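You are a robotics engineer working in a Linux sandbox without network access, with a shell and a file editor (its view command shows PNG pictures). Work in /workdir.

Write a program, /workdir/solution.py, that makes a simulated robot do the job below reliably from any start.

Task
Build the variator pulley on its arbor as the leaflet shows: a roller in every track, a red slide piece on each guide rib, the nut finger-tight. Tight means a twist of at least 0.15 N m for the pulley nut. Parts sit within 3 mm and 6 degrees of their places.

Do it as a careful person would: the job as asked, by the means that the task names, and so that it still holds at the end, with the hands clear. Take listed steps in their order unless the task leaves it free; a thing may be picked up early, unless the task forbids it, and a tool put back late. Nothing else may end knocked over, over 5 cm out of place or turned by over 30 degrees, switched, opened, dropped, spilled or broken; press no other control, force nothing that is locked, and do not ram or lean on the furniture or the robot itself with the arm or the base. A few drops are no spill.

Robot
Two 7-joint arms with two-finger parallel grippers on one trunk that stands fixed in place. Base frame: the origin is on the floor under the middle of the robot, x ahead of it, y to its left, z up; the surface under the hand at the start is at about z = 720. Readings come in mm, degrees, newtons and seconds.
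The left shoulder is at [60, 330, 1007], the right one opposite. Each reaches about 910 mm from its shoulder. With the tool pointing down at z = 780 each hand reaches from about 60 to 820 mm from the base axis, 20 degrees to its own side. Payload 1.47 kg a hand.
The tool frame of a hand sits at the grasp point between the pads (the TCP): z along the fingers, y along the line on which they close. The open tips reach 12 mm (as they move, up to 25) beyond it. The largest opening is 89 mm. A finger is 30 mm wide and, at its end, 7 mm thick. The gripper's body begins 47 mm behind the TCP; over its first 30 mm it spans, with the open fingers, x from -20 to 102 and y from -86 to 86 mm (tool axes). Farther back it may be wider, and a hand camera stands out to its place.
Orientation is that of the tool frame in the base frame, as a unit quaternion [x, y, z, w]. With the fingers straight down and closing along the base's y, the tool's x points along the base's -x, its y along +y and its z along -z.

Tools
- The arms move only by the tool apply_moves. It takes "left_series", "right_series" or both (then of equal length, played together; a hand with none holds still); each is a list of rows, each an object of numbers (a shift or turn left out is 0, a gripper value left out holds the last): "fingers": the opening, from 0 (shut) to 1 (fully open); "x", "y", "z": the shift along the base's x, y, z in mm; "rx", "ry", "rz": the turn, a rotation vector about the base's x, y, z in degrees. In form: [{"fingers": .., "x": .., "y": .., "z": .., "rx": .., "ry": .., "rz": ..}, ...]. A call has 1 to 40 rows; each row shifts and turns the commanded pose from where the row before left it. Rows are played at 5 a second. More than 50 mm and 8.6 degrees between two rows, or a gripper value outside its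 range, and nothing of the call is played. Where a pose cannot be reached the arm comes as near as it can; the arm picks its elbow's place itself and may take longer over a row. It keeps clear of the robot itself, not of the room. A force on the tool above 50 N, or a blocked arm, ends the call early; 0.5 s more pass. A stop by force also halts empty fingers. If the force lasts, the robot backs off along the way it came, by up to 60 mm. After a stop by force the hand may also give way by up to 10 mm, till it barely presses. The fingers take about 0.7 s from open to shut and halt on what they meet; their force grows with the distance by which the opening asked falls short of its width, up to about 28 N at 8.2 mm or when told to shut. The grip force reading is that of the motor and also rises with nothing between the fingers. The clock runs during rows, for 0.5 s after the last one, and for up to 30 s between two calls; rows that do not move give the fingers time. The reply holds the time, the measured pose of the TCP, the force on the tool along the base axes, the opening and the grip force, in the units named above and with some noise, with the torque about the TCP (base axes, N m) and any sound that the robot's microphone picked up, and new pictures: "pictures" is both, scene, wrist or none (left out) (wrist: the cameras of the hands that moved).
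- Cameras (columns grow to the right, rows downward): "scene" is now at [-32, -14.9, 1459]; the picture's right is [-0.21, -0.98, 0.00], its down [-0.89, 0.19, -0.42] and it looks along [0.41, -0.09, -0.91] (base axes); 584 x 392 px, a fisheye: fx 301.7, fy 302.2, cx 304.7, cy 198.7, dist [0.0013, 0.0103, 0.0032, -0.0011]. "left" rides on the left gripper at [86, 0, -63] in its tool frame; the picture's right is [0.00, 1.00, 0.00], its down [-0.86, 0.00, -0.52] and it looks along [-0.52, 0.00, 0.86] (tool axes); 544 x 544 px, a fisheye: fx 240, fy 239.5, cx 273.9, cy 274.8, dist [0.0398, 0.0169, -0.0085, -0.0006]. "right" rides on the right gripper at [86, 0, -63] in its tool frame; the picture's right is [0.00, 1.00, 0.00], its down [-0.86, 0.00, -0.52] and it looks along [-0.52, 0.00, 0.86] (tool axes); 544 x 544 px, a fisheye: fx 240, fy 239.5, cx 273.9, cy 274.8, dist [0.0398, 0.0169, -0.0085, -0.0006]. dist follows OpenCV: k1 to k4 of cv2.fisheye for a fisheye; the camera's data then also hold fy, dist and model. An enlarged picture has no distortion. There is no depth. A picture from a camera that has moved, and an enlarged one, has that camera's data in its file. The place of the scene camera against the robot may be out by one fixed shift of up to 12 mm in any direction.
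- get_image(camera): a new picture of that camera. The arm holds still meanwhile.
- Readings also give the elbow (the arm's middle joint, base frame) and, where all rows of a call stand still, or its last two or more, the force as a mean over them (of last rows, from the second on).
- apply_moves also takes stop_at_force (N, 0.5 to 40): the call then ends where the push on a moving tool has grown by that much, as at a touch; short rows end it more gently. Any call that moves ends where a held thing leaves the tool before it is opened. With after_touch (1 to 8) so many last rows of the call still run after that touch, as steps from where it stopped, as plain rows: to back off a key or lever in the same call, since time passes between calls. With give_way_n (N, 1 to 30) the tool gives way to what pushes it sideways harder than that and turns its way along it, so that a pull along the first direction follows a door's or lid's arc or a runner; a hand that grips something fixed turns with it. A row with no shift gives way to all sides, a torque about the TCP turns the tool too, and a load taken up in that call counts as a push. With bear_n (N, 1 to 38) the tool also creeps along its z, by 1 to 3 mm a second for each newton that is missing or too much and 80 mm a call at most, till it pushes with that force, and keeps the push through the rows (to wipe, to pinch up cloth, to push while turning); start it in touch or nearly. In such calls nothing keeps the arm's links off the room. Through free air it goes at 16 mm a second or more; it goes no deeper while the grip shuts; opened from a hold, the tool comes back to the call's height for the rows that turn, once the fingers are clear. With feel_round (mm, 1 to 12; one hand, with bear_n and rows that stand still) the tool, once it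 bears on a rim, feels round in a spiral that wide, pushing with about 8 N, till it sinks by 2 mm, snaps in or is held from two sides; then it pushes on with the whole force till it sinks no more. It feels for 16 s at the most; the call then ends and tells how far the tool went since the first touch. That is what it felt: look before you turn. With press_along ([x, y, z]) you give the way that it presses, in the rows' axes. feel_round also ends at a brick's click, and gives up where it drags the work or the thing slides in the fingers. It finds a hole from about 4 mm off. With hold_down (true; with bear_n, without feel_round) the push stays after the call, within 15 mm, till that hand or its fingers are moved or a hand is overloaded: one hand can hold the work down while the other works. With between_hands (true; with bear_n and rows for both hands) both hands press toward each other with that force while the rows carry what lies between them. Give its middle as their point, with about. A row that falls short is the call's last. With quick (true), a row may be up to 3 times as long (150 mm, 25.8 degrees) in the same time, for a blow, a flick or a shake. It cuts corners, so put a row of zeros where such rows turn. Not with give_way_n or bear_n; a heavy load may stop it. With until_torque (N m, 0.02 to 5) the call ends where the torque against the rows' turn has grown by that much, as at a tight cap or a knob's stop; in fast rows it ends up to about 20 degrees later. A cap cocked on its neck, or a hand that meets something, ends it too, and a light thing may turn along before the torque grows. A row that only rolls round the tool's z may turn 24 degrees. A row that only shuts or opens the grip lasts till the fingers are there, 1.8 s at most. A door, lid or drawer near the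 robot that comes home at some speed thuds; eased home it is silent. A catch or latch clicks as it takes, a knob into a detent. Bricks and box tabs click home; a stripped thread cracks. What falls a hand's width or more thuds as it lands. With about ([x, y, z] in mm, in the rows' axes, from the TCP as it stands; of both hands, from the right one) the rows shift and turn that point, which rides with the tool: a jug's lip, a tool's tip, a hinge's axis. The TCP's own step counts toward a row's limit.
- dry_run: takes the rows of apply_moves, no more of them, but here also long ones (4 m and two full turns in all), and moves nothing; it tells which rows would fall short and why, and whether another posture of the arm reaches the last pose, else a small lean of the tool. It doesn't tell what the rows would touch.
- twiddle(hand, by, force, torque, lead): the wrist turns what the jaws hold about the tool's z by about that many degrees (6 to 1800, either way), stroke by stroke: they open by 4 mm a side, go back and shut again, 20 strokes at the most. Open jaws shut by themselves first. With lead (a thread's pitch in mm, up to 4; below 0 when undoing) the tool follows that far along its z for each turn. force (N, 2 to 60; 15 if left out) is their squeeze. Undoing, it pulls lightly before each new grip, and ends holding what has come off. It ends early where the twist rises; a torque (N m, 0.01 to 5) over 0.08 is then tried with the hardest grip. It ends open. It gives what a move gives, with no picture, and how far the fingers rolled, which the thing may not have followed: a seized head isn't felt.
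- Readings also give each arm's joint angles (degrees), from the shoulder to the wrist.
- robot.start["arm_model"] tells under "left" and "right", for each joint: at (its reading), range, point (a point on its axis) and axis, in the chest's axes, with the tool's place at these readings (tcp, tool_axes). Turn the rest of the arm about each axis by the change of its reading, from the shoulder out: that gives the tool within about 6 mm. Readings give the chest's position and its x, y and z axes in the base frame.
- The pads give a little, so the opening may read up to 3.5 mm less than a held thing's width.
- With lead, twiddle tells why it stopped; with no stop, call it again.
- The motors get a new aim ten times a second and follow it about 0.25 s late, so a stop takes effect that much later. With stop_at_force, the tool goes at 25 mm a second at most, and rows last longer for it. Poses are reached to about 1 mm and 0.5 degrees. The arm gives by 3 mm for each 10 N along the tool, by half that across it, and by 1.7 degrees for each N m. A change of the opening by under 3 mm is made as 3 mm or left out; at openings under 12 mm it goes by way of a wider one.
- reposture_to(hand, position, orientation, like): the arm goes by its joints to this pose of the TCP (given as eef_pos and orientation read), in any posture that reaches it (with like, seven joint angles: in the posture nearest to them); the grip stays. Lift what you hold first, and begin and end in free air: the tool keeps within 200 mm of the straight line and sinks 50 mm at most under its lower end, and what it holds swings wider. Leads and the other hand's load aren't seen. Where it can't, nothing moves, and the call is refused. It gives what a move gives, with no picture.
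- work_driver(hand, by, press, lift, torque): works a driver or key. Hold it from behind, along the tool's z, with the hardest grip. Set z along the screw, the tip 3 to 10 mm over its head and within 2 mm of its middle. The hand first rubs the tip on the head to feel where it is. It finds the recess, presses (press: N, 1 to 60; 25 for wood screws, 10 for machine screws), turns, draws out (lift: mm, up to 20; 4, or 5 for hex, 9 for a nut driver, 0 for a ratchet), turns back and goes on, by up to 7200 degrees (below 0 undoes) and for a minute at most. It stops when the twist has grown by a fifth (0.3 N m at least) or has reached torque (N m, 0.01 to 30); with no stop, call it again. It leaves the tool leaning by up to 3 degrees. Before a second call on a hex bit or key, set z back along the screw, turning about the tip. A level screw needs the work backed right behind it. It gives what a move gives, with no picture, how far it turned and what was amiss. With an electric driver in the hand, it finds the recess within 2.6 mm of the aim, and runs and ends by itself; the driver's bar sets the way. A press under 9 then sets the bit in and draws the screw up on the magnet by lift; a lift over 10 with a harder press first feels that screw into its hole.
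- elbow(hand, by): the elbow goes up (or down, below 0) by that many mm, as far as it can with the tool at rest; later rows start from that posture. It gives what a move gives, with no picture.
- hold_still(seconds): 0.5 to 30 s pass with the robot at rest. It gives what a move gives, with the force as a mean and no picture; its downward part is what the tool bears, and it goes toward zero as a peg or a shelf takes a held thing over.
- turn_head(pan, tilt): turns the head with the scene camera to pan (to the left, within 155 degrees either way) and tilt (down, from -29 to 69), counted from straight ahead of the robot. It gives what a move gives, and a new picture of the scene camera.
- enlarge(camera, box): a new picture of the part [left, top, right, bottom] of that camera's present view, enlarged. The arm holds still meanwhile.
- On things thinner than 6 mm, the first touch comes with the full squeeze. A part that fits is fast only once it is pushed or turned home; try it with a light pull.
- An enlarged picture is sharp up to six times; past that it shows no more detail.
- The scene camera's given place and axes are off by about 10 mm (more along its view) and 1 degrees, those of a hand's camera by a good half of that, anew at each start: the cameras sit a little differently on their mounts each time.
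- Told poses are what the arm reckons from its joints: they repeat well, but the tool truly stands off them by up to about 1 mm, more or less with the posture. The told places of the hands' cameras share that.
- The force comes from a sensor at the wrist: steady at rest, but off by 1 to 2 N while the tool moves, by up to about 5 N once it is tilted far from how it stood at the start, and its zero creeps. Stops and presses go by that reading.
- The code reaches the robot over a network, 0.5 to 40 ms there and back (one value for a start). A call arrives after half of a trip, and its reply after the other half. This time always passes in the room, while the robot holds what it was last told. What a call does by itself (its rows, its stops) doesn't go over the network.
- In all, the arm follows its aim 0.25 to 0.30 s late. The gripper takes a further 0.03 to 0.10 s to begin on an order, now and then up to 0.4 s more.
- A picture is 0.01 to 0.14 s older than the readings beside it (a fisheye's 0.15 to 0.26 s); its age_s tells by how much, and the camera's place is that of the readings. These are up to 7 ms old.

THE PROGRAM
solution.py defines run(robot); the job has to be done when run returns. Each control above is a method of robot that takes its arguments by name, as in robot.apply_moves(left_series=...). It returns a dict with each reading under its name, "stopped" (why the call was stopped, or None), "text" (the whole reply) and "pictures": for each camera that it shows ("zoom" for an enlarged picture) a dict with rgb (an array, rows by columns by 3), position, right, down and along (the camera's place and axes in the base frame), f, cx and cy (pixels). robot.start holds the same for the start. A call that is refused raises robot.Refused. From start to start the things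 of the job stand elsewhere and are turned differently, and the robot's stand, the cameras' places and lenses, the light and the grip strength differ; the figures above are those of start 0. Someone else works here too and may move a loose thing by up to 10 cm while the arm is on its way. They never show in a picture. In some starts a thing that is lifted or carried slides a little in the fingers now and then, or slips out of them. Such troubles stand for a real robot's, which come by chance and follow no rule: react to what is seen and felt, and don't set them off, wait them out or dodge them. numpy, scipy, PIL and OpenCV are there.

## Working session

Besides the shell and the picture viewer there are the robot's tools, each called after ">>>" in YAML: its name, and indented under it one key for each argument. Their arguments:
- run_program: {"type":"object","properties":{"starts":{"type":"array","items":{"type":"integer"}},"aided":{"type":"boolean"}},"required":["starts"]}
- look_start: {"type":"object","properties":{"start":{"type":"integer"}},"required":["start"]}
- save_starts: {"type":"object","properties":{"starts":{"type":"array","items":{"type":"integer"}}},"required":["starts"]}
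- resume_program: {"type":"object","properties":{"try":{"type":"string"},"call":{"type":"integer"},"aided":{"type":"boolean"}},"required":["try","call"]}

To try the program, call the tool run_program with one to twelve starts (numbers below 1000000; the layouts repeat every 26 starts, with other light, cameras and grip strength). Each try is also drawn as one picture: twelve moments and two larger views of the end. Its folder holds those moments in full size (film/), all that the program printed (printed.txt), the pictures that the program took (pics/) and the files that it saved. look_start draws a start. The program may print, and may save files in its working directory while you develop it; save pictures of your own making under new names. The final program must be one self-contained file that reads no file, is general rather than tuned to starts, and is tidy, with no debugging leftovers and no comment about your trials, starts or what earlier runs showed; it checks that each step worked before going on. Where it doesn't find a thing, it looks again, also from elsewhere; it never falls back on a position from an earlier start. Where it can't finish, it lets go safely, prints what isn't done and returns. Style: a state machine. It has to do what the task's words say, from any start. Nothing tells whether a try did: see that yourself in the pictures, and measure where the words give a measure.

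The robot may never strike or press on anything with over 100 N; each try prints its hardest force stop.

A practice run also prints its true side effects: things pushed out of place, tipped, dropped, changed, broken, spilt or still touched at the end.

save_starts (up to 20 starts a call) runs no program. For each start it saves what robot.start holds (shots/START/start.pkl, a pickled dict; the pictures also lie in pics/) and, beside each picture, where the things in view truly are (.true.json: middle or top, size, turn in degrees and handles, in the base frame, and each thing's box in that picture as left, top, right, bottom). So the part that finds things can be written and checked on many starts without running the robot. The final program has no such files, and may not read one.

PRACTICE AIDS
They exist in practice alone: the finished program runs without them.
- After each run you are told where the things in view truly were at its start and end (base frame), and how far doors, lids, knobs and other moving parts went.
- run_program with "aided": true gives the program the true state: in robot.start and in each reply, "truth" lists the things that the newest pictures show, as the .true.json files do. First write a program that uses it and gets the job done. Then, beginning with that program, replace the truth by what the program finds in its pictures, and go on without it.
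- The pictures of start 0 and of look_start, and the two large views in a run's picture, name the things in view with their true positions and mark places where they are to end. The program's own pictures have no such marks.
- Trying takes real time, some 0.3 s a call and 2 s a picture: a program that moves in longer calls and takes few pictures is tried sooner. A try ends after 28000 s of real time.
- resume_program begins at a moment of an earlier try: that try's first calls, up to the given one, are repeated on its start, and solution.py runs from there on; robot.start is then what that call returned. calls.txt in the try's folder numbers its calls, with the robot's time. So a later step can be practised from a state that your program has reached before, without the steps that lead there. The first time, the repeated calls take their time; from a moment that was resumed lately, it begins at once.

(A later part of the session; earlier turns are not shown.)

```bash
cd /workdir && ls dev dev/src && wc -l dev/src/*.py
```

```text
dev:
build.py
cal0.py
dl.py
exp_geo.py
exp_geo2.py
exp_survey.py
fcal.pkl
fcal.py
lib0.py
lst.py
m_big.py
m_board.py
m_finger.py
m_small.py
mont.py
pfit.py
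rec.py
sol.py
src
t_loc.py
t_spot.py
tcal.pkl
tcal.py

dev/src:
00_head.py
10_mesh.py
15_parts.py
20_view.py
25_hand.py
27_find.py
30_arm.py
  112 dev/src/00_head.py
  100 dev/src/10_mesh.py
  109 dev/src/15_parts.py
  188 dev/src/20_view.py
   42 dev/src/25_hand.py
   93 dev/src/27_find.py
  167 dev/src/30_arm.py
  811 total
```

```bash
cd /workdir && cat dev/src/00_head.py dev/src/10_mesh.py dev/src/15_parts.py
```

```text
"""Builds the variator pulley on its arbor.

Lengths are in mm, angles in degrees, forces in N. A pose is a 4 x 4 matrix in the base frame.
"""
import itertools
import math
from dataclasses import dataclass
from functools import reduce

import cv2
import numpy as np
from scipy.optimize import least_squares
from scipy.spatial.transform import Rotation

X, Y, Z = np.eye(3)


# ---------------------------------------------------------------- poses

def unit(v):
    v = np.asarray(v, float)
    return v / np.maximum(np.linalg.norm(v, axis=-1, keepdims=True), 1e-12)


def shift(*offset):
    pose = np.eye(4)
    pose[:3, 3] = offset if len(offset) == 3 else offset[0]
    return pose


def turn(vector):
    """The pose that turns about the origin by a rotation vector."""
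    pose = np.eye(4)
    pose[:3, :3] = cv2.Rodrigues(np.radians(np.asarray(vector, float)))[0]
    return pose


def turn_about(point, vector):
    return shift(point) @ turn(vector) @ shift(-np.asarray(point, float))


def turn_onto(a, b):
    """The shortest rotation vector that takes direction a to direction b."""
    axis = np.cross(a, b)
    return unit(axis) * math.degrees(math.atan2(np.linalg.norm(axis), np.dot(a, b)))


def rotation_vector(pose):
    return Rotation.from_matrix(pose[:3, :3]).as_rotvec(degrees=True)


def inverse(pose):
    back = np.eye(4)
    back[:3, :3] = pose[:3, :3].T
    back[:3, 3] = -pose[:3, :3].T @ pose[:3, 3]
    return back


def place(pose, points):
    return np.asarray(points, float) @ pose[:3, :3].T + pose[:3, 3]


def origin(pose):
    return pose[:3, 3].copy()


def at(pose, point):
    """The same orientation at another point."""
    moved = pose.copy()
    moved[:3, 3] = point
    return moved


def distance(a, b):
    return float(np.linalg.norm(origin(a) - origin(b)))


def angle(a, b):
    return math.degrees(math.atan2(np.linalg.norm(np.cross(a, b)), np.dot(a, b)))


def azimuth(v):
    return math.degrees(math.atan2(v[1], v[0]))


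def heading(degrees):
    return np.array([math.cos(math.radians(degrees)), math.sin(math.radians(degrees)), 0.0])


def wrap(degrees, period=360.0):
    return (degrees + period / 2) % period - period / 2


def lattice(*axes):
    """All points with their coordinates out of the given lists."""
    return np.stack(np.meshgrid(*axes, indexing="ij"), -1).reshape(-1, len(axes)).astype(float)


def spread(limit, step):
    """Values a step apart from -limit to limit."""
    count = int(limit / step + 1e-9)
    return np.arange(-count, count + 1) * step


def tool_pose(point, spin, lean=(0.0, 0.0, 0.0)):
    """A tool pointing down with its camera towards the azimuth spin, then leaned by a rotation vector."""
    return shift(point) @ turn(lean) @ turn(spin * Z) @ turn(180 * X)


def spin_and_lean(pose):
    lean = turn_onto(-Z, pose[:3, 2])
    return azimuth((turn(-lean) @ pose)[:3, 0]), lean
# ---------------------------------------------------------------- shapes

def solid(*rings):
    """Triangles of the closed surface through rings of equal length; the last ring joins the first."""
    a = np.array(rings, float)
    b, c = np.roll(a, -1, 1), np.roll(a, -1, 0)
    d = np.roll(b, -1, 0)
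    faces = np.concatenate([np.stack(f, 2).reshape(-1, 3, 3) for f in ((a, b, d), (a, d, c))])
    area = np.linalg.norm(np.cross(faces[:, 1] - faces[:, 0], faces[:, 2] - faces[:, 0]), axis=1)
    faces = faces[area > 1e-6]
    return faces if np.linalg.det(faces).sum() > 0 else faces[:, ::-1]


def ring(radius, z, sides=48):
    t = np.arange(sides) * 2 * math.pi / sides
    return np.stack([radius * np.cos(t), radius * np.sin(t), np.full(sides, z)], 1)


def lathe(profile, sides=48):
    return solid(*[ring(radius, z, sides) for radius, z in profile])


def slab(outline, y0, y1, hub=None):
    """An outline in x and z, drawn out along y. All its corners are in sight of the hub."""
    hub = np.mean(outline, 0) if hub is None else hub
    middle = [hub] * len(outline)
    return solid(*[[(x, y, z) for x, z in corners]
                   for corners, y in ((middle, y0), (outline, y0), (outline, y1), (middle, y1))])


def box(x0, x1, y0, y1, z0, z1):
    return slab([(x0, z0), (x1, z0), (x1, z1), (x0, z1)], y0, y1)


def around(faces, count, start=0.0):
    """Copies of a solid, evenly spaced about z."""
    return [place(turn((start + 360 * i / count) * Z), faces) for i in range(count)]


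class Shape:
    """A union of solids that can tell which of its edges are seen from a point."""

    def __init__(self, *solids):
        self.faces = np.concatenate(solids)
        self.normals = unit(np.cross(self.faces[:, 1] - self.faces[:, 0], self.faces[:, 2] - self.faces[:, 0]))
        self.corners = np.unique(self.faces.reshape(-1, 3).round(4), axis=0)
        self.middle = Z * (self.corners.min(0) + self.corners.max(0)) / 2
        self.radius = float(np.linalg.norm(self.corners - self.middle, axis=1).max())
        ends, sides, first = [], [], 0
        for faces in solids:
            unmatched = {}
            for i, face in enumerate(faces.round(4).tolist()):
                for k in range(3):
                    a, b = tuple(face[k - 1]), tuple(face[k])
                    if (b, a) in unmatched:
                        ends.append((a, b))
                        sides.append((first + i, unmatched.pop((b, a))))
                    else:
                        unmatched[a, b] = first + i
            first += len(faces)
        self.ends, self.sides = np.array(ends), np.array(sides)
        self.sharp = (self.normals[self.sides[:, 0]] * self.normals[self.sides[:, 1]]).sum(1) < 0.85

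    def facing(self, eye):
        return ((eye - self.faces[:, 0]) * self.normals).sum(1) > 1e-3

    def hides(self, eye, points):
        """Which points lie behind the shape, seen from the eye."""
        rays = points - eye
        far = np.linalg.norm(rays, axis=1)
        hidden = np.zeros(len(points), bool)
        near = np.linalg.norm(np.cross(rays, self.middle - eye), axis=1) < self.radius * far
        if near.any():
            dual = np.linalg.inv(self.faces[self.facing(eye)] - eye).astype(np.float32)
            a, b, c = (rays[near].astype(np.float32) @ dual[:, :, k].T for k in range(3))
            hidden[near] = ((a >= 0) & (b >= 0) & (c >= 0) & (a + b + c > 1 + 0.25 / far[near, None])).any(1)
        return hidden

    def edges(self, eye, step):
        """Points about a step apart on the visible creases and contours, and their directions."""
        front = self.facing(eye)[self.sides]
        ends = self.ends[(front[:, 0] != front[:, 1]) | (self.sharp & front[:, 0])]
        span = ends[:, 1] - ends[:, 0]
        length = np.linalg.norm(span, axis=1)
        total = np.cumsum(length)
        marks = np.arange(step / 2, total[-1], step)
        which = np.searchsorted(total, marks)
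        points = ends[which, 1] - span[which] * ((total[which] - marks) / length[which])[:, None]
        seen = ~self.hides(eye, points)
        return points[seen], unit(span[which])[seen]

    def skin(self, step):
        """Points about a step apart all over the surface."""
        points = []
        for face in self.faces:
            n = math.ceil(np.linalg.norm(face - np.roll(face, 1, 0), axis=1).max() / step)
            i, j = np.nonzero(np.add.outer(np.arange(n + 1), np.arange(n + 1)) <= n)
            points.append(np.stack([i, j, n - i - j], 1) / n @ face)
        points = np.concatenate(points)
        return points[np.unique((points / step).round(), axis=0, return_index=True)[1]]
# ---------------------------------------------------------------- the things of the job

TABLE = 720.0
SHAFT_TOP, CONE_TOP = 98.0, 42.0


def hexagon(across_flats, z, each=1):
    """A hexagon with a corner on x and so many points to a side."""
    corners = ring(across_flats / math.sqrt(3), z, 6)
    return np.concatenate([np.linspace(corners[i], corners[(i + 1) % 6], each, endpoint=False) for i in range(6)])


def arbor_shape():
    """The label of the base lies towards -y."""
    return Shape(box(-64.8, 64.8, -69.8, 69.8, 0, 11.2), lathe([(0, 28.9), (50.15, 28.9), (50.15, 31.9), (10, 42), (0, 42)]),
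                 lathe([(0, 42), (5.9, 42), (5.9, 94), (5, 95), (5, SHAFT_TOP), (0, SHAFT_TOP)], 16))


def pulley_shape():
    """A guide rib lies towards x; the tracks lie at 30, 90, ... degrees."""
    wall = [(14, 3), (48, 11), (48, 17.3), (14, 17.3)]
    return Shape(lathe([(11.3, 0), (14, 0), (50.1, 8.9), (50.1, 27), (47.4, 27), (47.4, 13.6), (15, 4.5), (11.3, 4.5)], 36),
                 solid(hexagon(31.15, 4, 4), hexagon(31.15, 24, 4), ring(11.84, 24, 24), ring(11.84, 4, 24)),
                 lathe([(10.27, 0), (11.8, 0), (11.8, 23.95), (10.27, 23.95)], 24),
                 *around(slab(wall, 7.11, 9.29), 6, 30), *around(slab(wall, -9.29, -7.11), 6, 30),
                 *around(box(39.2, 48.4, -1.92, 1.92, 17.6, 29.4), 3), *around(box(32.16, 48, -7.47, 7.47, 9, 17.6), 3),
                 *around(box(32.2, 34.4, -4.96, 4.96, 17, 21.8), 3))


def plate_shape():
    """A notch lies towards x."""
    lobe = [(34.03, 7.71, 0), *[45.5 * heading(a) for a in np.linspace(9.76, 110.24, 13)],
            place(turn(120 * Z), (34.03, -7.71, 0))]
    rim, core = (np.concatenate(around(points, 3)) for points in (lobe, [16 * heading(60)] * len(lobe)))
    return Shape(solid(core, rim, rim + 2.42 * Z, core + 2.42 * Z),
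                 lathe([(6.47, 0), (18.04, 0), (18.04, 10.2), (17.24, 11), (7.17, 11), (6.47, 10.3)], 32))


def slide_shape():
    """The slot opens towards x."""
    half = np.array([(-1.93, 2.48, 0), (5.37, 2.48, 0), (5.37, 6.44, 0), (-5.37, 6.44, 0)])
    rim = np.r_[half, half[::-1] * [1, -1, 1]]
    core = np.array([(-3.6, 4.4, 0)] * 4 + [(-3.6, -4.4, 0)] * 4)
    return Shape(solid(core - 7.84 * Z, rim - 7.84 * Z, rim + 7.84 * Z, core + 7.84 * Z))


def nut_shape():
    return Shape(lathe([(6.8, 0), (12.6, 0), (12.6, 1.34), (9, 2.5), (6.8, 2.5)], 32),
                 solid(ring(6.33, 0, 24), hexagon(19.16, 0.5, 4), hexagon(19.16, 12.82, 4), ring(6.33, 12.82, 24)))


def mirrored(upper_half, sides=32):
    return lathe([*upper_half, *[(radius, -z) for radius, z in upper_half[::-1]]], sides)


def spins(count, span=360.0):
    return [turn(span * i / count * Z) for i in range(count)]


def leans(*angles):
    """No lean, and leans by these angles to all sides."""
    return [np.eye(4)] + [turn(a * heading(side)) for a in angles for side in np.arange(0, 360, 360 / round(a / 2.7))]


def products(*lists):
    return [reduce(np.matmul, poses) for poses in itertools.product(*lists)]


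@dataclass(eq=False)
class Kind:
    """A kind of thing: how it looks, and how it may lie."""

    name: str
    shape: Shape
    colour: str
    blob: tuple
    folds: int
    reversible: bool
    rests: list
    twists: list = ()

    @property
    def big(self):
        return self.shape.radius > 30

    @property
    def symmetries(self):
        return products(spins(self.folds), [np.eye(4), turn(180 * X)][:1 + self.reversible])


ON_ITS_SIDE = products(spins(12, 180), [turn(a * Y) for a in (72, 90, 108)])
ARBOR = Kind("arbor", arbor_shape(), "teal", (11, 88, 0.16), 2, False, spins(1), spins(60, 180))
PULLEY = Kind("sliding pulley", pulley_shape(), "orange", (30, 15, 0.05), 3, False, leans(11, 22), spins(40, 120))
PLATE = Kind("ramp plate", plate_shape(), "black", (19, 45, 0.55), 3, False, leans(12), spins(40, 120))
WASHER = Kind("washer", Shape(mirrored([(13.02, 0.85), (6.4, 0.85)])), "brass", (12, 13, 0.35), 36, True, leans(17, 34))
SLEEVE = Kind("steel sleeve", Shape(mirrored([(10.08, 14.1), (9.14, 15.04), (7.29, 15.04), (6.34, 14.1)])), "steel",
              (12, 10, 0.025), 36, True, leans(16) + ON_ITS_SIDE)
ROLLER = Kind("roller", Shape(mirrored([(7.97, 5.96), (7.4, 6.53), (4.88, 6.53)]), mirrored([(5.4, 6.3), (1.46, 6.3)], 16)),
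              "blue", (12, 9, 0.3), 36, True, leans(18) + ON_ITS_SIDE)
SLIDE = Kind("slide piece", slide_shape(), "red", (12, 9, 0.25), 1, True,
             products(spins(24), [*leans(17), turn(90 * X), turn(90 * Y), turn(-90 * Y)]),
             products(spins(4), [np.eye(4), turn(90 * X), turn(90 * Y), turn(-90 * Y)]))
NUT = Kind("nut", nut_shape(), "steel", (12, 10, 0.025), 6, False,
           products([*leans(17, 34), turn(180 * X), *products(spins(12), [turn(103 * Y)])], spins(2, 60)), spins(10, 60))
ROLLER_BOARD = Kind("roller board", Shape(
    box(-125, 125, -90, 90, 0, 8), box(94, 106, -22, 80, 8, 16), place(shift(50, 55, 14), mirrored([(4.7, 6), (0, 6)], 16)),
    *[box(x - 1.3, x + 1.3, -80, 80, 8, 10.5) for x in (-40, -55, -87, -102)]), "wood", (8, 100, 0.5), 1, False, spins(1))
PULLEY_BOARD = Kind("pulley board", Shape(
    box(-125, 125, -80, 80, 0, 8), *[box(x - 4, x + 4, -70, 70, 8, 16) for x in (90, 38, -47, -77)]), "wood", (8, 100, 0.5), 1, False, spins(1))
```

```bash
cd /workdir && cat dev/src/20_view.py dev/src/25_hand.py dev/src/27_find.py
```

```text
# ---------------------------------------------------------------- pictures

def told_pose(picture):
    pose = shift(picture["position"])
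    pose[:3, :3] = Rotation.from_matrix(np.stack([picture[k] for k in ("right", "down", "along")], 1)).as_matrix()
    return pose


def fisheye_pixels(lens, local):
    off_axis = np.maximum(np.hypot(local[:, 0], local[:, 1]), 1e-9)
    theta = np.arctan2(off_axis, local[:, 2])
    bent = theta * (1 + sum(k * theta ** (2 * i + 2) for i, k in enumerate(lens["dist"])))
    return local[:, :2] * (bent / off_axis)[:, None] * [lens["f"], lens["fy"]] + [lens["cx"], lens["cy"]]


def sample(image, pixels):
    """Bilinear values of an image at an array of pixels of shape (rows, columns, 2)."""
    return cv2.remap(image, pixels.astype(np.float32), None, cv2.INTER_LINEAR)


class View:
    """An enlarged picture with its pinhole camera, and the tool pose and opening of its hand."""

    def __init__(self, picture, mount_error):
        self.rgb = np.ascontiguousarray(picture["rgb"])
        self.f, self.centre = picture["f"], np.array([picture["cx"], picture["cy"]])
        self.told = told_pose(picture)
        self.pose = self.told @ mount_error
        self.tool = self.opening = None
        self.gradients, self.cache = {}, {}

    def project(self, points):
        local = place(inverse(self.pose), points)
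        return self.centre + self.f * local[..., :2] / np.maximum(local[..., 2:], 1.0)

    def inside(self, pixels, margin=2.0):
        return ((pixels >= margin) & (pixels <= np.subtract(self.rgb.shape[1::-1], 1 + margin))).all(-1)

    def rays(self, pixels):
        flat = (np.asarray(pixels, float) - self.centre) / self.f
        return unit(np.concatenate([flat, np.ones_like(flat[..., :1])], -1) @ self.pose[:3, :3].T)

    def on_level(self, pixels, z):
        """Where the pixels' rays reach the height z."""
        rays, eye = self.rays(pixels), origin(self.pose)
        return eye + rays * (z - eye[2]) / np.minimum(rays[..., 2:], -1e-3)

    def scale(self, point):
        """Pixels to the mm at a point."""
        return self.f / max(place(inverse(self.pose), point)[2], 1.0)

    def gradient(self, blur):
        """The colour gradients along columns and rows, in units of the picture's own grain."""
        if blur not in self.gradients:
            smooth = cv2.GaussianBlur(np.log(self.rgb.astype(np.float32) + 30), (0, 0), blur)
            dx, dy = (cv2.Sobel(smooth, cv2.CV_32F, *order) / 8 for order in ((1, 0), (0, 1)))
            grain = max(float(np.median(np.sqrt((dx ** 2 + dy ** 2).sum(2)))), 0.004 / blur)
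            self.gradients[blur] = dx / grain, dy / grain
        return self.gradients[blur]

    def contrast(self, pixels, normals, offsets, blur):
        """How strong an edge across the normals is at each offset from the pixels."""
        spots = pixels[:, None] + offsets[:, None] * normals[:, None]
        dx, dy = (sample(g, spots) for g in self.gradient(blur))
        nx, ny = (normals[:, k, None, None].astype(np.float32) for k in range(2))
        across = np.sqrt(((dx * nx + dy * ny) ** 2).sum(2))
        along = np.sqrt(((dx * ny - dy * nx) ** 2).sum(2))
        return across, np.maximum(across - 1.5 * along, 0)

    def crests(self):
        """How clear an edge runs through each pixel (0 to 1), and twice the angle of its normal."""
        if "crests" not in self.cache:
            dx, dy = self.gradient(1.3)
            cosine, sine = (dx ** 2 - dy ** 2).sum(2), 2 * (dx * dy).sum(2)
            power, doubled = np.hypot(cosine, sine), np.arctan2(sine, cosine)
            grid = np.indices(power.shape)[::-1].transpose(1, 2, 0)
            normal = np.stack([np.cos(doubled / 2), np.sin(doubled / 2)], -1)
            crest = (power >= sample(power, grid + normal)) & (power >= sample(power, grid - normal))
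            self.cache["crests"] = crest * power / (power + 25), doubled
        return self.cache["crests"]

    def nearness(self, reach):
        """For each of eight directions of the normal, how near a clear edge is: 0 to 1, fading over reach pixels."""
        reach = max(2, round(reach))
        if reach not in self.cache:
            clear, doubled = self.crests()
            disc = cv2.getStructuringElement(cv2.MORPH_ELLIPSE, (reach | 1, reach | 1))
            layers = [cv2.dilate(clear * np.maximum(np.cos(doubled - k * math.pi / 4), 0) ** 3, disc) for k in range(8)]
            self.cache[reach] = np.float16([cv2.GaussianBlur(layer, (0, 0), reach / 3) for layer in layers])
        return self.cache[reach]


def visible_edges(shape, pose, view, screens, step):
    """Edge points of the shape that the view shows (shape frame), their pixels and pixel normals."""
    eye = origin(view.pose)
    points, directions = shape.edges(place(inverse(pose), eye), step)
    world = place(pose, points)
    pixels = view.project(world)
    seen = view.inside(pixels, 3)
    for screen, screen_pose in screens:
        back = inverse(screen_pose)
        seen[seen] = ~screen.hides(place(back, eye), place(back, world[seen]))
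    along = view.project(world + 0.1 * directions @ pose[:3, :3].T) - pixels
    seen &= np.linalg.norm(along, axis=1) > 0.025 * view.scale(origin(pose))
    return points[seen], pixels[seen], unit(along[seen, ::-1] * [1, -1])


def edge_peaks(view, pixels, normals, reach, blur, keep=4):
    """Offsets and strengths (0 to 1) of the strongest edges within reach along each normal."""
    spacing = max(0.5, blur / 2)
    count = math.ceil(reach / spacing) + 1
    offsets = np.arange(-count, count + 1) * spacing
    across, aligned = view.contrast(pixels, normals, offsets, blur)
    before, here, after = across[:, :-2], across[:, 1:-1], across[:, 2:]
    strength = np.where((here > before) & (here >= after), aligned[:, 1:-1] ** 2, 0)
    strength = strength / (strength + 12)
    found = offsets[1:-1] + spacing * np.clip(0.5 * (before - after) / np.minimum(before - 2 * here + after, -1e-6), -1, 1)
    best = np.argsort(-strength, 1)[:, :keep]
    return np.take_along_axis(found, best, 1), np.take_along_axis(strength, best, 1)


def soft_match(offsets, strengths, moved, sigma):
    """For edge points moved along their normals: how far the likeliest edges lie, and how sure that is."""
    gaps = offsets - moved[:, None]
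    weights = strengths * np.exp(-0.5 * (gaps / sigma) ** 2)
    total = weights.sum(1)
    return (weights * gaps).sum(1) / (total + 1e-9), total / (total + 0.3), weights.max(1)


def fit(shape, pose, views, screens=(), reach=3.0, loose=(5, 5, 5, 20, 20, 20), points=260):
    """Fits the shape's edges to the pictures. Returns the pose and the share of edges that were found.

    reach is how far the edges may lie from where they are expected, and loose how far the pose may
    be off, along and about the base axes. screens are the (shape, pose) pairs that may be in the way.
    """
    start, stiffness = pose, 1 / np.square(np.maximum(loose, 1e-3))
    step = max(0.7, 14 * shape.radius / points)
    score = 0.0
    while True:
        lines, middle = [], origin(pose)
        for view in views:
            scale = view.scale(middle)
            fine = max(1.5 / scale, 0.2)
            sigma = max(reach / 2, fine) * scale
            local, pixels, normals = visible_edges(shape, pose, view, [*screens, *hand_screens(view)], step)
            if len(local) > 5:
                blur = 1.3 if sigma < 6 else 2.6
                lines.append((view, scale, sigma, local, pixels, normals,
                              *edge_peaks(view, pixels, normals, 2.5 * sigma, blur)))
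        if not lines:
            return pose, 0.0
        for narrow in (1.0, 1.0, 0.8, 0.65):
            drift = np.r_[origin(pose) - origin(start), rotation_vector(pose @ inverse(start))]
            matrix, pull, found = np.diag(stiffness), -stiffness * drift, []
            for view, scale, sigma, local, pixels, normals, offsets, strengths in lines:
                world = place(pose, local)
                now = view.project(world)
                gap, sure, best = soft_match(offsets, strengths, ((now - pixels) * normals).sum(1), sigma * narrow)
                depth = (world - origin(view.pose)) @ view.pose[:3, 2]
                slope = np.c_[view.f * normals, -((now - view.centre) * normals).sum(1)] @ view.pose[:3, :3].T
                slope /= depth[:, None]
                rows = np.c_[slope, np.radians(np.cross(world - origin(pose), slope))]
                weighted = rows * (sure / (2 * sigma) ** 2)[:, None]
                matrix, pull = matrix + weighted.T @ rows, pull + weighted.T @ gap
                found.append(best)
            change = np.linalg.solve(matrix, pull)
            pose = shift(change[:3]) @ turn_about(origin(pose), change[3:]) @ pose
        score = float(np.concatenate(found).mean())
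        if reach < 0.3:
            return pose, score
        reach *= 0.55


def search(shape, poses, offsets, views, screens=(), reach=1.5):
    """Tries each pose at each offset. Returns (score, pose at its best offset) pairs, the best first."""
    found = []
    for pose in poses:
        total, count = np.zeros(len(offsets)), 5
        for view in views:
            points, _, normals = visible_edges(shape, pose, view, [*screens, *hand_screens(view)], shape.radius / 6)
            pixels = view.project(place(pose, points) + offsets[:, None])
            inside = view.inside(pixels)
            column, row = np.moveaxis((pixels * inside[..., None] + 0.5).astype(int), -1, 0)
            layer = np.round(np.arctan2(normals[:, 1], normals[:, 0]) * 8 / math.pi).astype(int) % 8
            nearness = view.nearness(reach * view.scale(origin(poses[0])))
            total, count = total + (nearness[layer, row, column] * inside).sum(1, float), count + len(points)
        found.append((total.max() / count, shift(offsets[total.argmax()]) @ pose))
    return sorted(found, key=lambda pair: -pair[0])
# ---------------------------------------------------------------- the hand

FULL_OPENING = 88.8


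def tip_depth(opening):
    """How far the finger tips reach beyond the tool's origin: they swing on 55 mm links."""
    return math.sqrt(55.0 ** 2 - (opening / 2 - 8.9) ** 2) - 29.9


def rounded(half_width, z0, z1, radius):
    """The outline of a rectangle with rounded corners."""
    x, low, high = half_width - radius, z0 + radius, z1 - radius
    return [np.add(centre, radius * heading(90 * k + 30 * i)[:2])
            for k, centre in enumerate(((x, high), (-x, high), (-x, low), (x, low))) for i in range(4)]


def finger_poses(opening):
    """The fingers' frames in the tool frame: the origin in the middle of a pad's lower edge, y outwards."""
    splay = turn_about((0, 0, -20), 0.15 * X)
    return [turn(side * Z) @ shift(0, opening / 2, tip_depth(opening)) @ splay for side in (0, 180)]


FINGER_SOLIDS = [slab(rounded(14.73, -38.45, -0.95, 2.9), 0.11, 2.2), slab(rounded(15.74, -38.55, 0.35, 3.5), 2.2, 7.2),
                 box(-7.67, 7.67, 6, 14.15, -36, -11.1)]
FINGER_SCREEN = Shape(box(-16.2, 16.2, -0.35, 7.8, -40, 0.8), box(-8.3, 8.3, 6, 15, -40, -10.5), box(-15, 15, 2, 36, -75, -38))


def hand_screens(view):
    """What of its own hand is in a camera's way."""
    return [] if view.tool is None else [(FINGER_SCREEN, view.tool @ pose) for pose in finger_poses(view.opening)]


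def true_mount(views, mount):
    """The camera's true pose in the tool frame and the quality of that fit, from pictures of the open fingers."""
    fingers = Shape(*[place(pose, faces) for pose in finger_poses(views[0].opening) for faces in FINGER_SOLIDS])
    for view in views:
        view.pose, view.tool = mount, None
    offsets = lattice(spread(14, 1.4), spread(14, 1.4), spread(24, 3)) @ mount[:3, :3].T
    pose = search(fingers, [np.eye(4)], offsets, views, reach=2.0)[0][1]
    pose, score = fit(fingers, pose, views, reach=2.0, loose=(5, 5, 5, 1, 1, 1), points=1500)
    return inverse(pose) @ mount, score
# ---------------------------------------------------------------- finding things

def tints(rgb):
    """Redness, blueness and brightness on a log scale."""
    level = np.log(cv2.GaussianBlur(rgb, (0, 0), 1.0).astype(np.float32) + 12)
    return np.stack([level[..., 0] - level[..., 1], level[..., 2] - level[..., 1], level[..., 1]], -1)


def grey_of(views):
    """The redness and blueness that a camera gives the concrete of the bench."""
    values = np.concatenate([tints(view.rgb)[::4, ::4].reshape(-1, 3) for view in views])
    values = values[(values[:, 2] > np.median(values[:, 2])) & (values[:, 2] < 5.45), :2]
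    grey = np.array([0.05, -0.07])
    for radius in (0.2, 0.12, 0.08, 0.08):
        near = np.linalg.norm(values - grey, axis=1) < radius
        grey = np.median(values[near], 0) if near.any() else grey
    return grey


def colour_masks(view):
    if "masks" not in view.cache:
        red, blue, bright = np.moveaxis(tints(view.rgb) - [*view.grey, 0], -1, 0)
        neutral = (np.abs(red) < 0.15) & (np.abs(blue) < 0.16)
        view.cache["masks"] = {
            "blue": (blue > 0.36) & (blue + 0.8 * red > 0.12),
            "teal": (red < -0.18) & (blue > 0.05) & (blue + 0.8 * red < 0.08),
            "red": (red > 0.5) & (red + blue > 0.3),
            "orange": (red > 0.24) & (blue < -0.12) & (np.abs(red + blue - 0.08) < 0.18),
            "brass": (blue < -0.42) & (blue + 2.4 * red < -0.12),
            "wood": (blue - red < -0.19) & (red > 0.04) & (red < 0.3) & (blue > -0.45),
            "black": neutral & (bright < np.percentile(bright, 70) - 0.42),
            "steel": neutral}
    return view.cache["masks"]


def plan_view(view, image, centre, radius, z, pitch=1.0):
    """An image of the view redrawn as seen from above on the level z, and the place of each new pixel."""
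    side = spread(radius, pitch)
    points = (lattice(side, side, [z]) + [*centre[:2], 0]).reshape(len(side), len(side), 3)
    return sample(image.astype(np.float32), view.project(points)), points


def peaks(image, points, apart, least):
    """The places and values of an image's highest points, the highest first."""
    image, found = image.copy(), []
    while len(found) < 12:
        row, column = np.unravel_index(image.argmax(), image.shape)
        if image[row, column] < least:
            break
        found.append((points[row, column], float(image[row, column])))
        cv2.circle(image, (int(column), int(row)), apart, -1.0, -1)
    return found


def disc_mean(image, radius):
    disc = cv2.getStructuringElement(cv2.MORPH_ELLIPSE, (2 * radius + 1,) * 2).astype(np.float32)
    return cv2.GaussianBlur(cv2.filter2D(image, -1, disc / disc.sum()), (0, 0), radius / 5)


def knots(view, scale):
    """How much sharp edges of all directions gather at each pixel, away from what is coloured."""
    masks = colour_masks(view)
    coloured = np.uint8(masks["blue"] | masks["red"] | masks["brass"] | masks["teal"])
    plain = 1 - cv2.dilate(coloured, np.ones((round(5 * scale) + 2,) * 2))
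    clear, doubled = view.crests()
    even, *lopsided = (cv2.GaussianBlur(clear ** 2 * plain * w, (0, 0), 7 * scale) for w in (1, np.cos(doubled), np.sin(doubled)))
    return (even - np.hypot(*lopsided)) * scale * np.minimum(2 * cv2.GaussianBlur(np.float32(masks["steel"]), (0, 0), 5 * scale), 1)


def spots(kind, view, centre, radius):
    """Where about, near a point, the view shows something like the kind: (point, likeness) pairs."""
    height, size, least = kind.blob
    image = knots(view, view.scale(centre)) if kind.colour == "steel" else colour_masks(view)[kind.colour]
    plan, points = plan_view(view, image, centre, radius + size, max(centre[2], TABLE + height))
    found = peaks(plan if kind.colour == "steel" else disc_mean(plan, size), points, round(1.3 * kind.shape.radius), least)
    return [(point, value / least) for point, value in found if np.linalg.norm((point - centre)[:2]) < radius]


def locate(kind, point, views, screens=()):
    """The pose of a thing whose middle is within some mm of a point, and the quality of that fit."""
    shape = kind.shape
    reach = 2.5 if kind.big else 1.5
    ray = turn(turn_onto(Z, origin(views[0].pose) - point))
    wide = place(ray, lattice(spread(4 * reach, reach), spread(4 * reach, reach), spread(8 * reach, 2 * reach)))

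    def best_fit(poses, offsets, count):
        found = search(shape, poses, offsets, views, screens, reach)[:count]
        return max((fit(shape, pose, views, screens, 1.2 * reach) for _, pose in found), key=lambda pair: pair[1])

    fits = [best_fit([shift(point) @ rest @ shift(-shape.middle) for rest in kind.rests], wide, 3)]
    if kind.twists:
        fits.append(best_fit([fits[0][0] @ twist for twist in kind.twists], lattice(*[spread(1, 1)] * 3), 4))
    return max(fits, key=lambda pair: pair[1])
```

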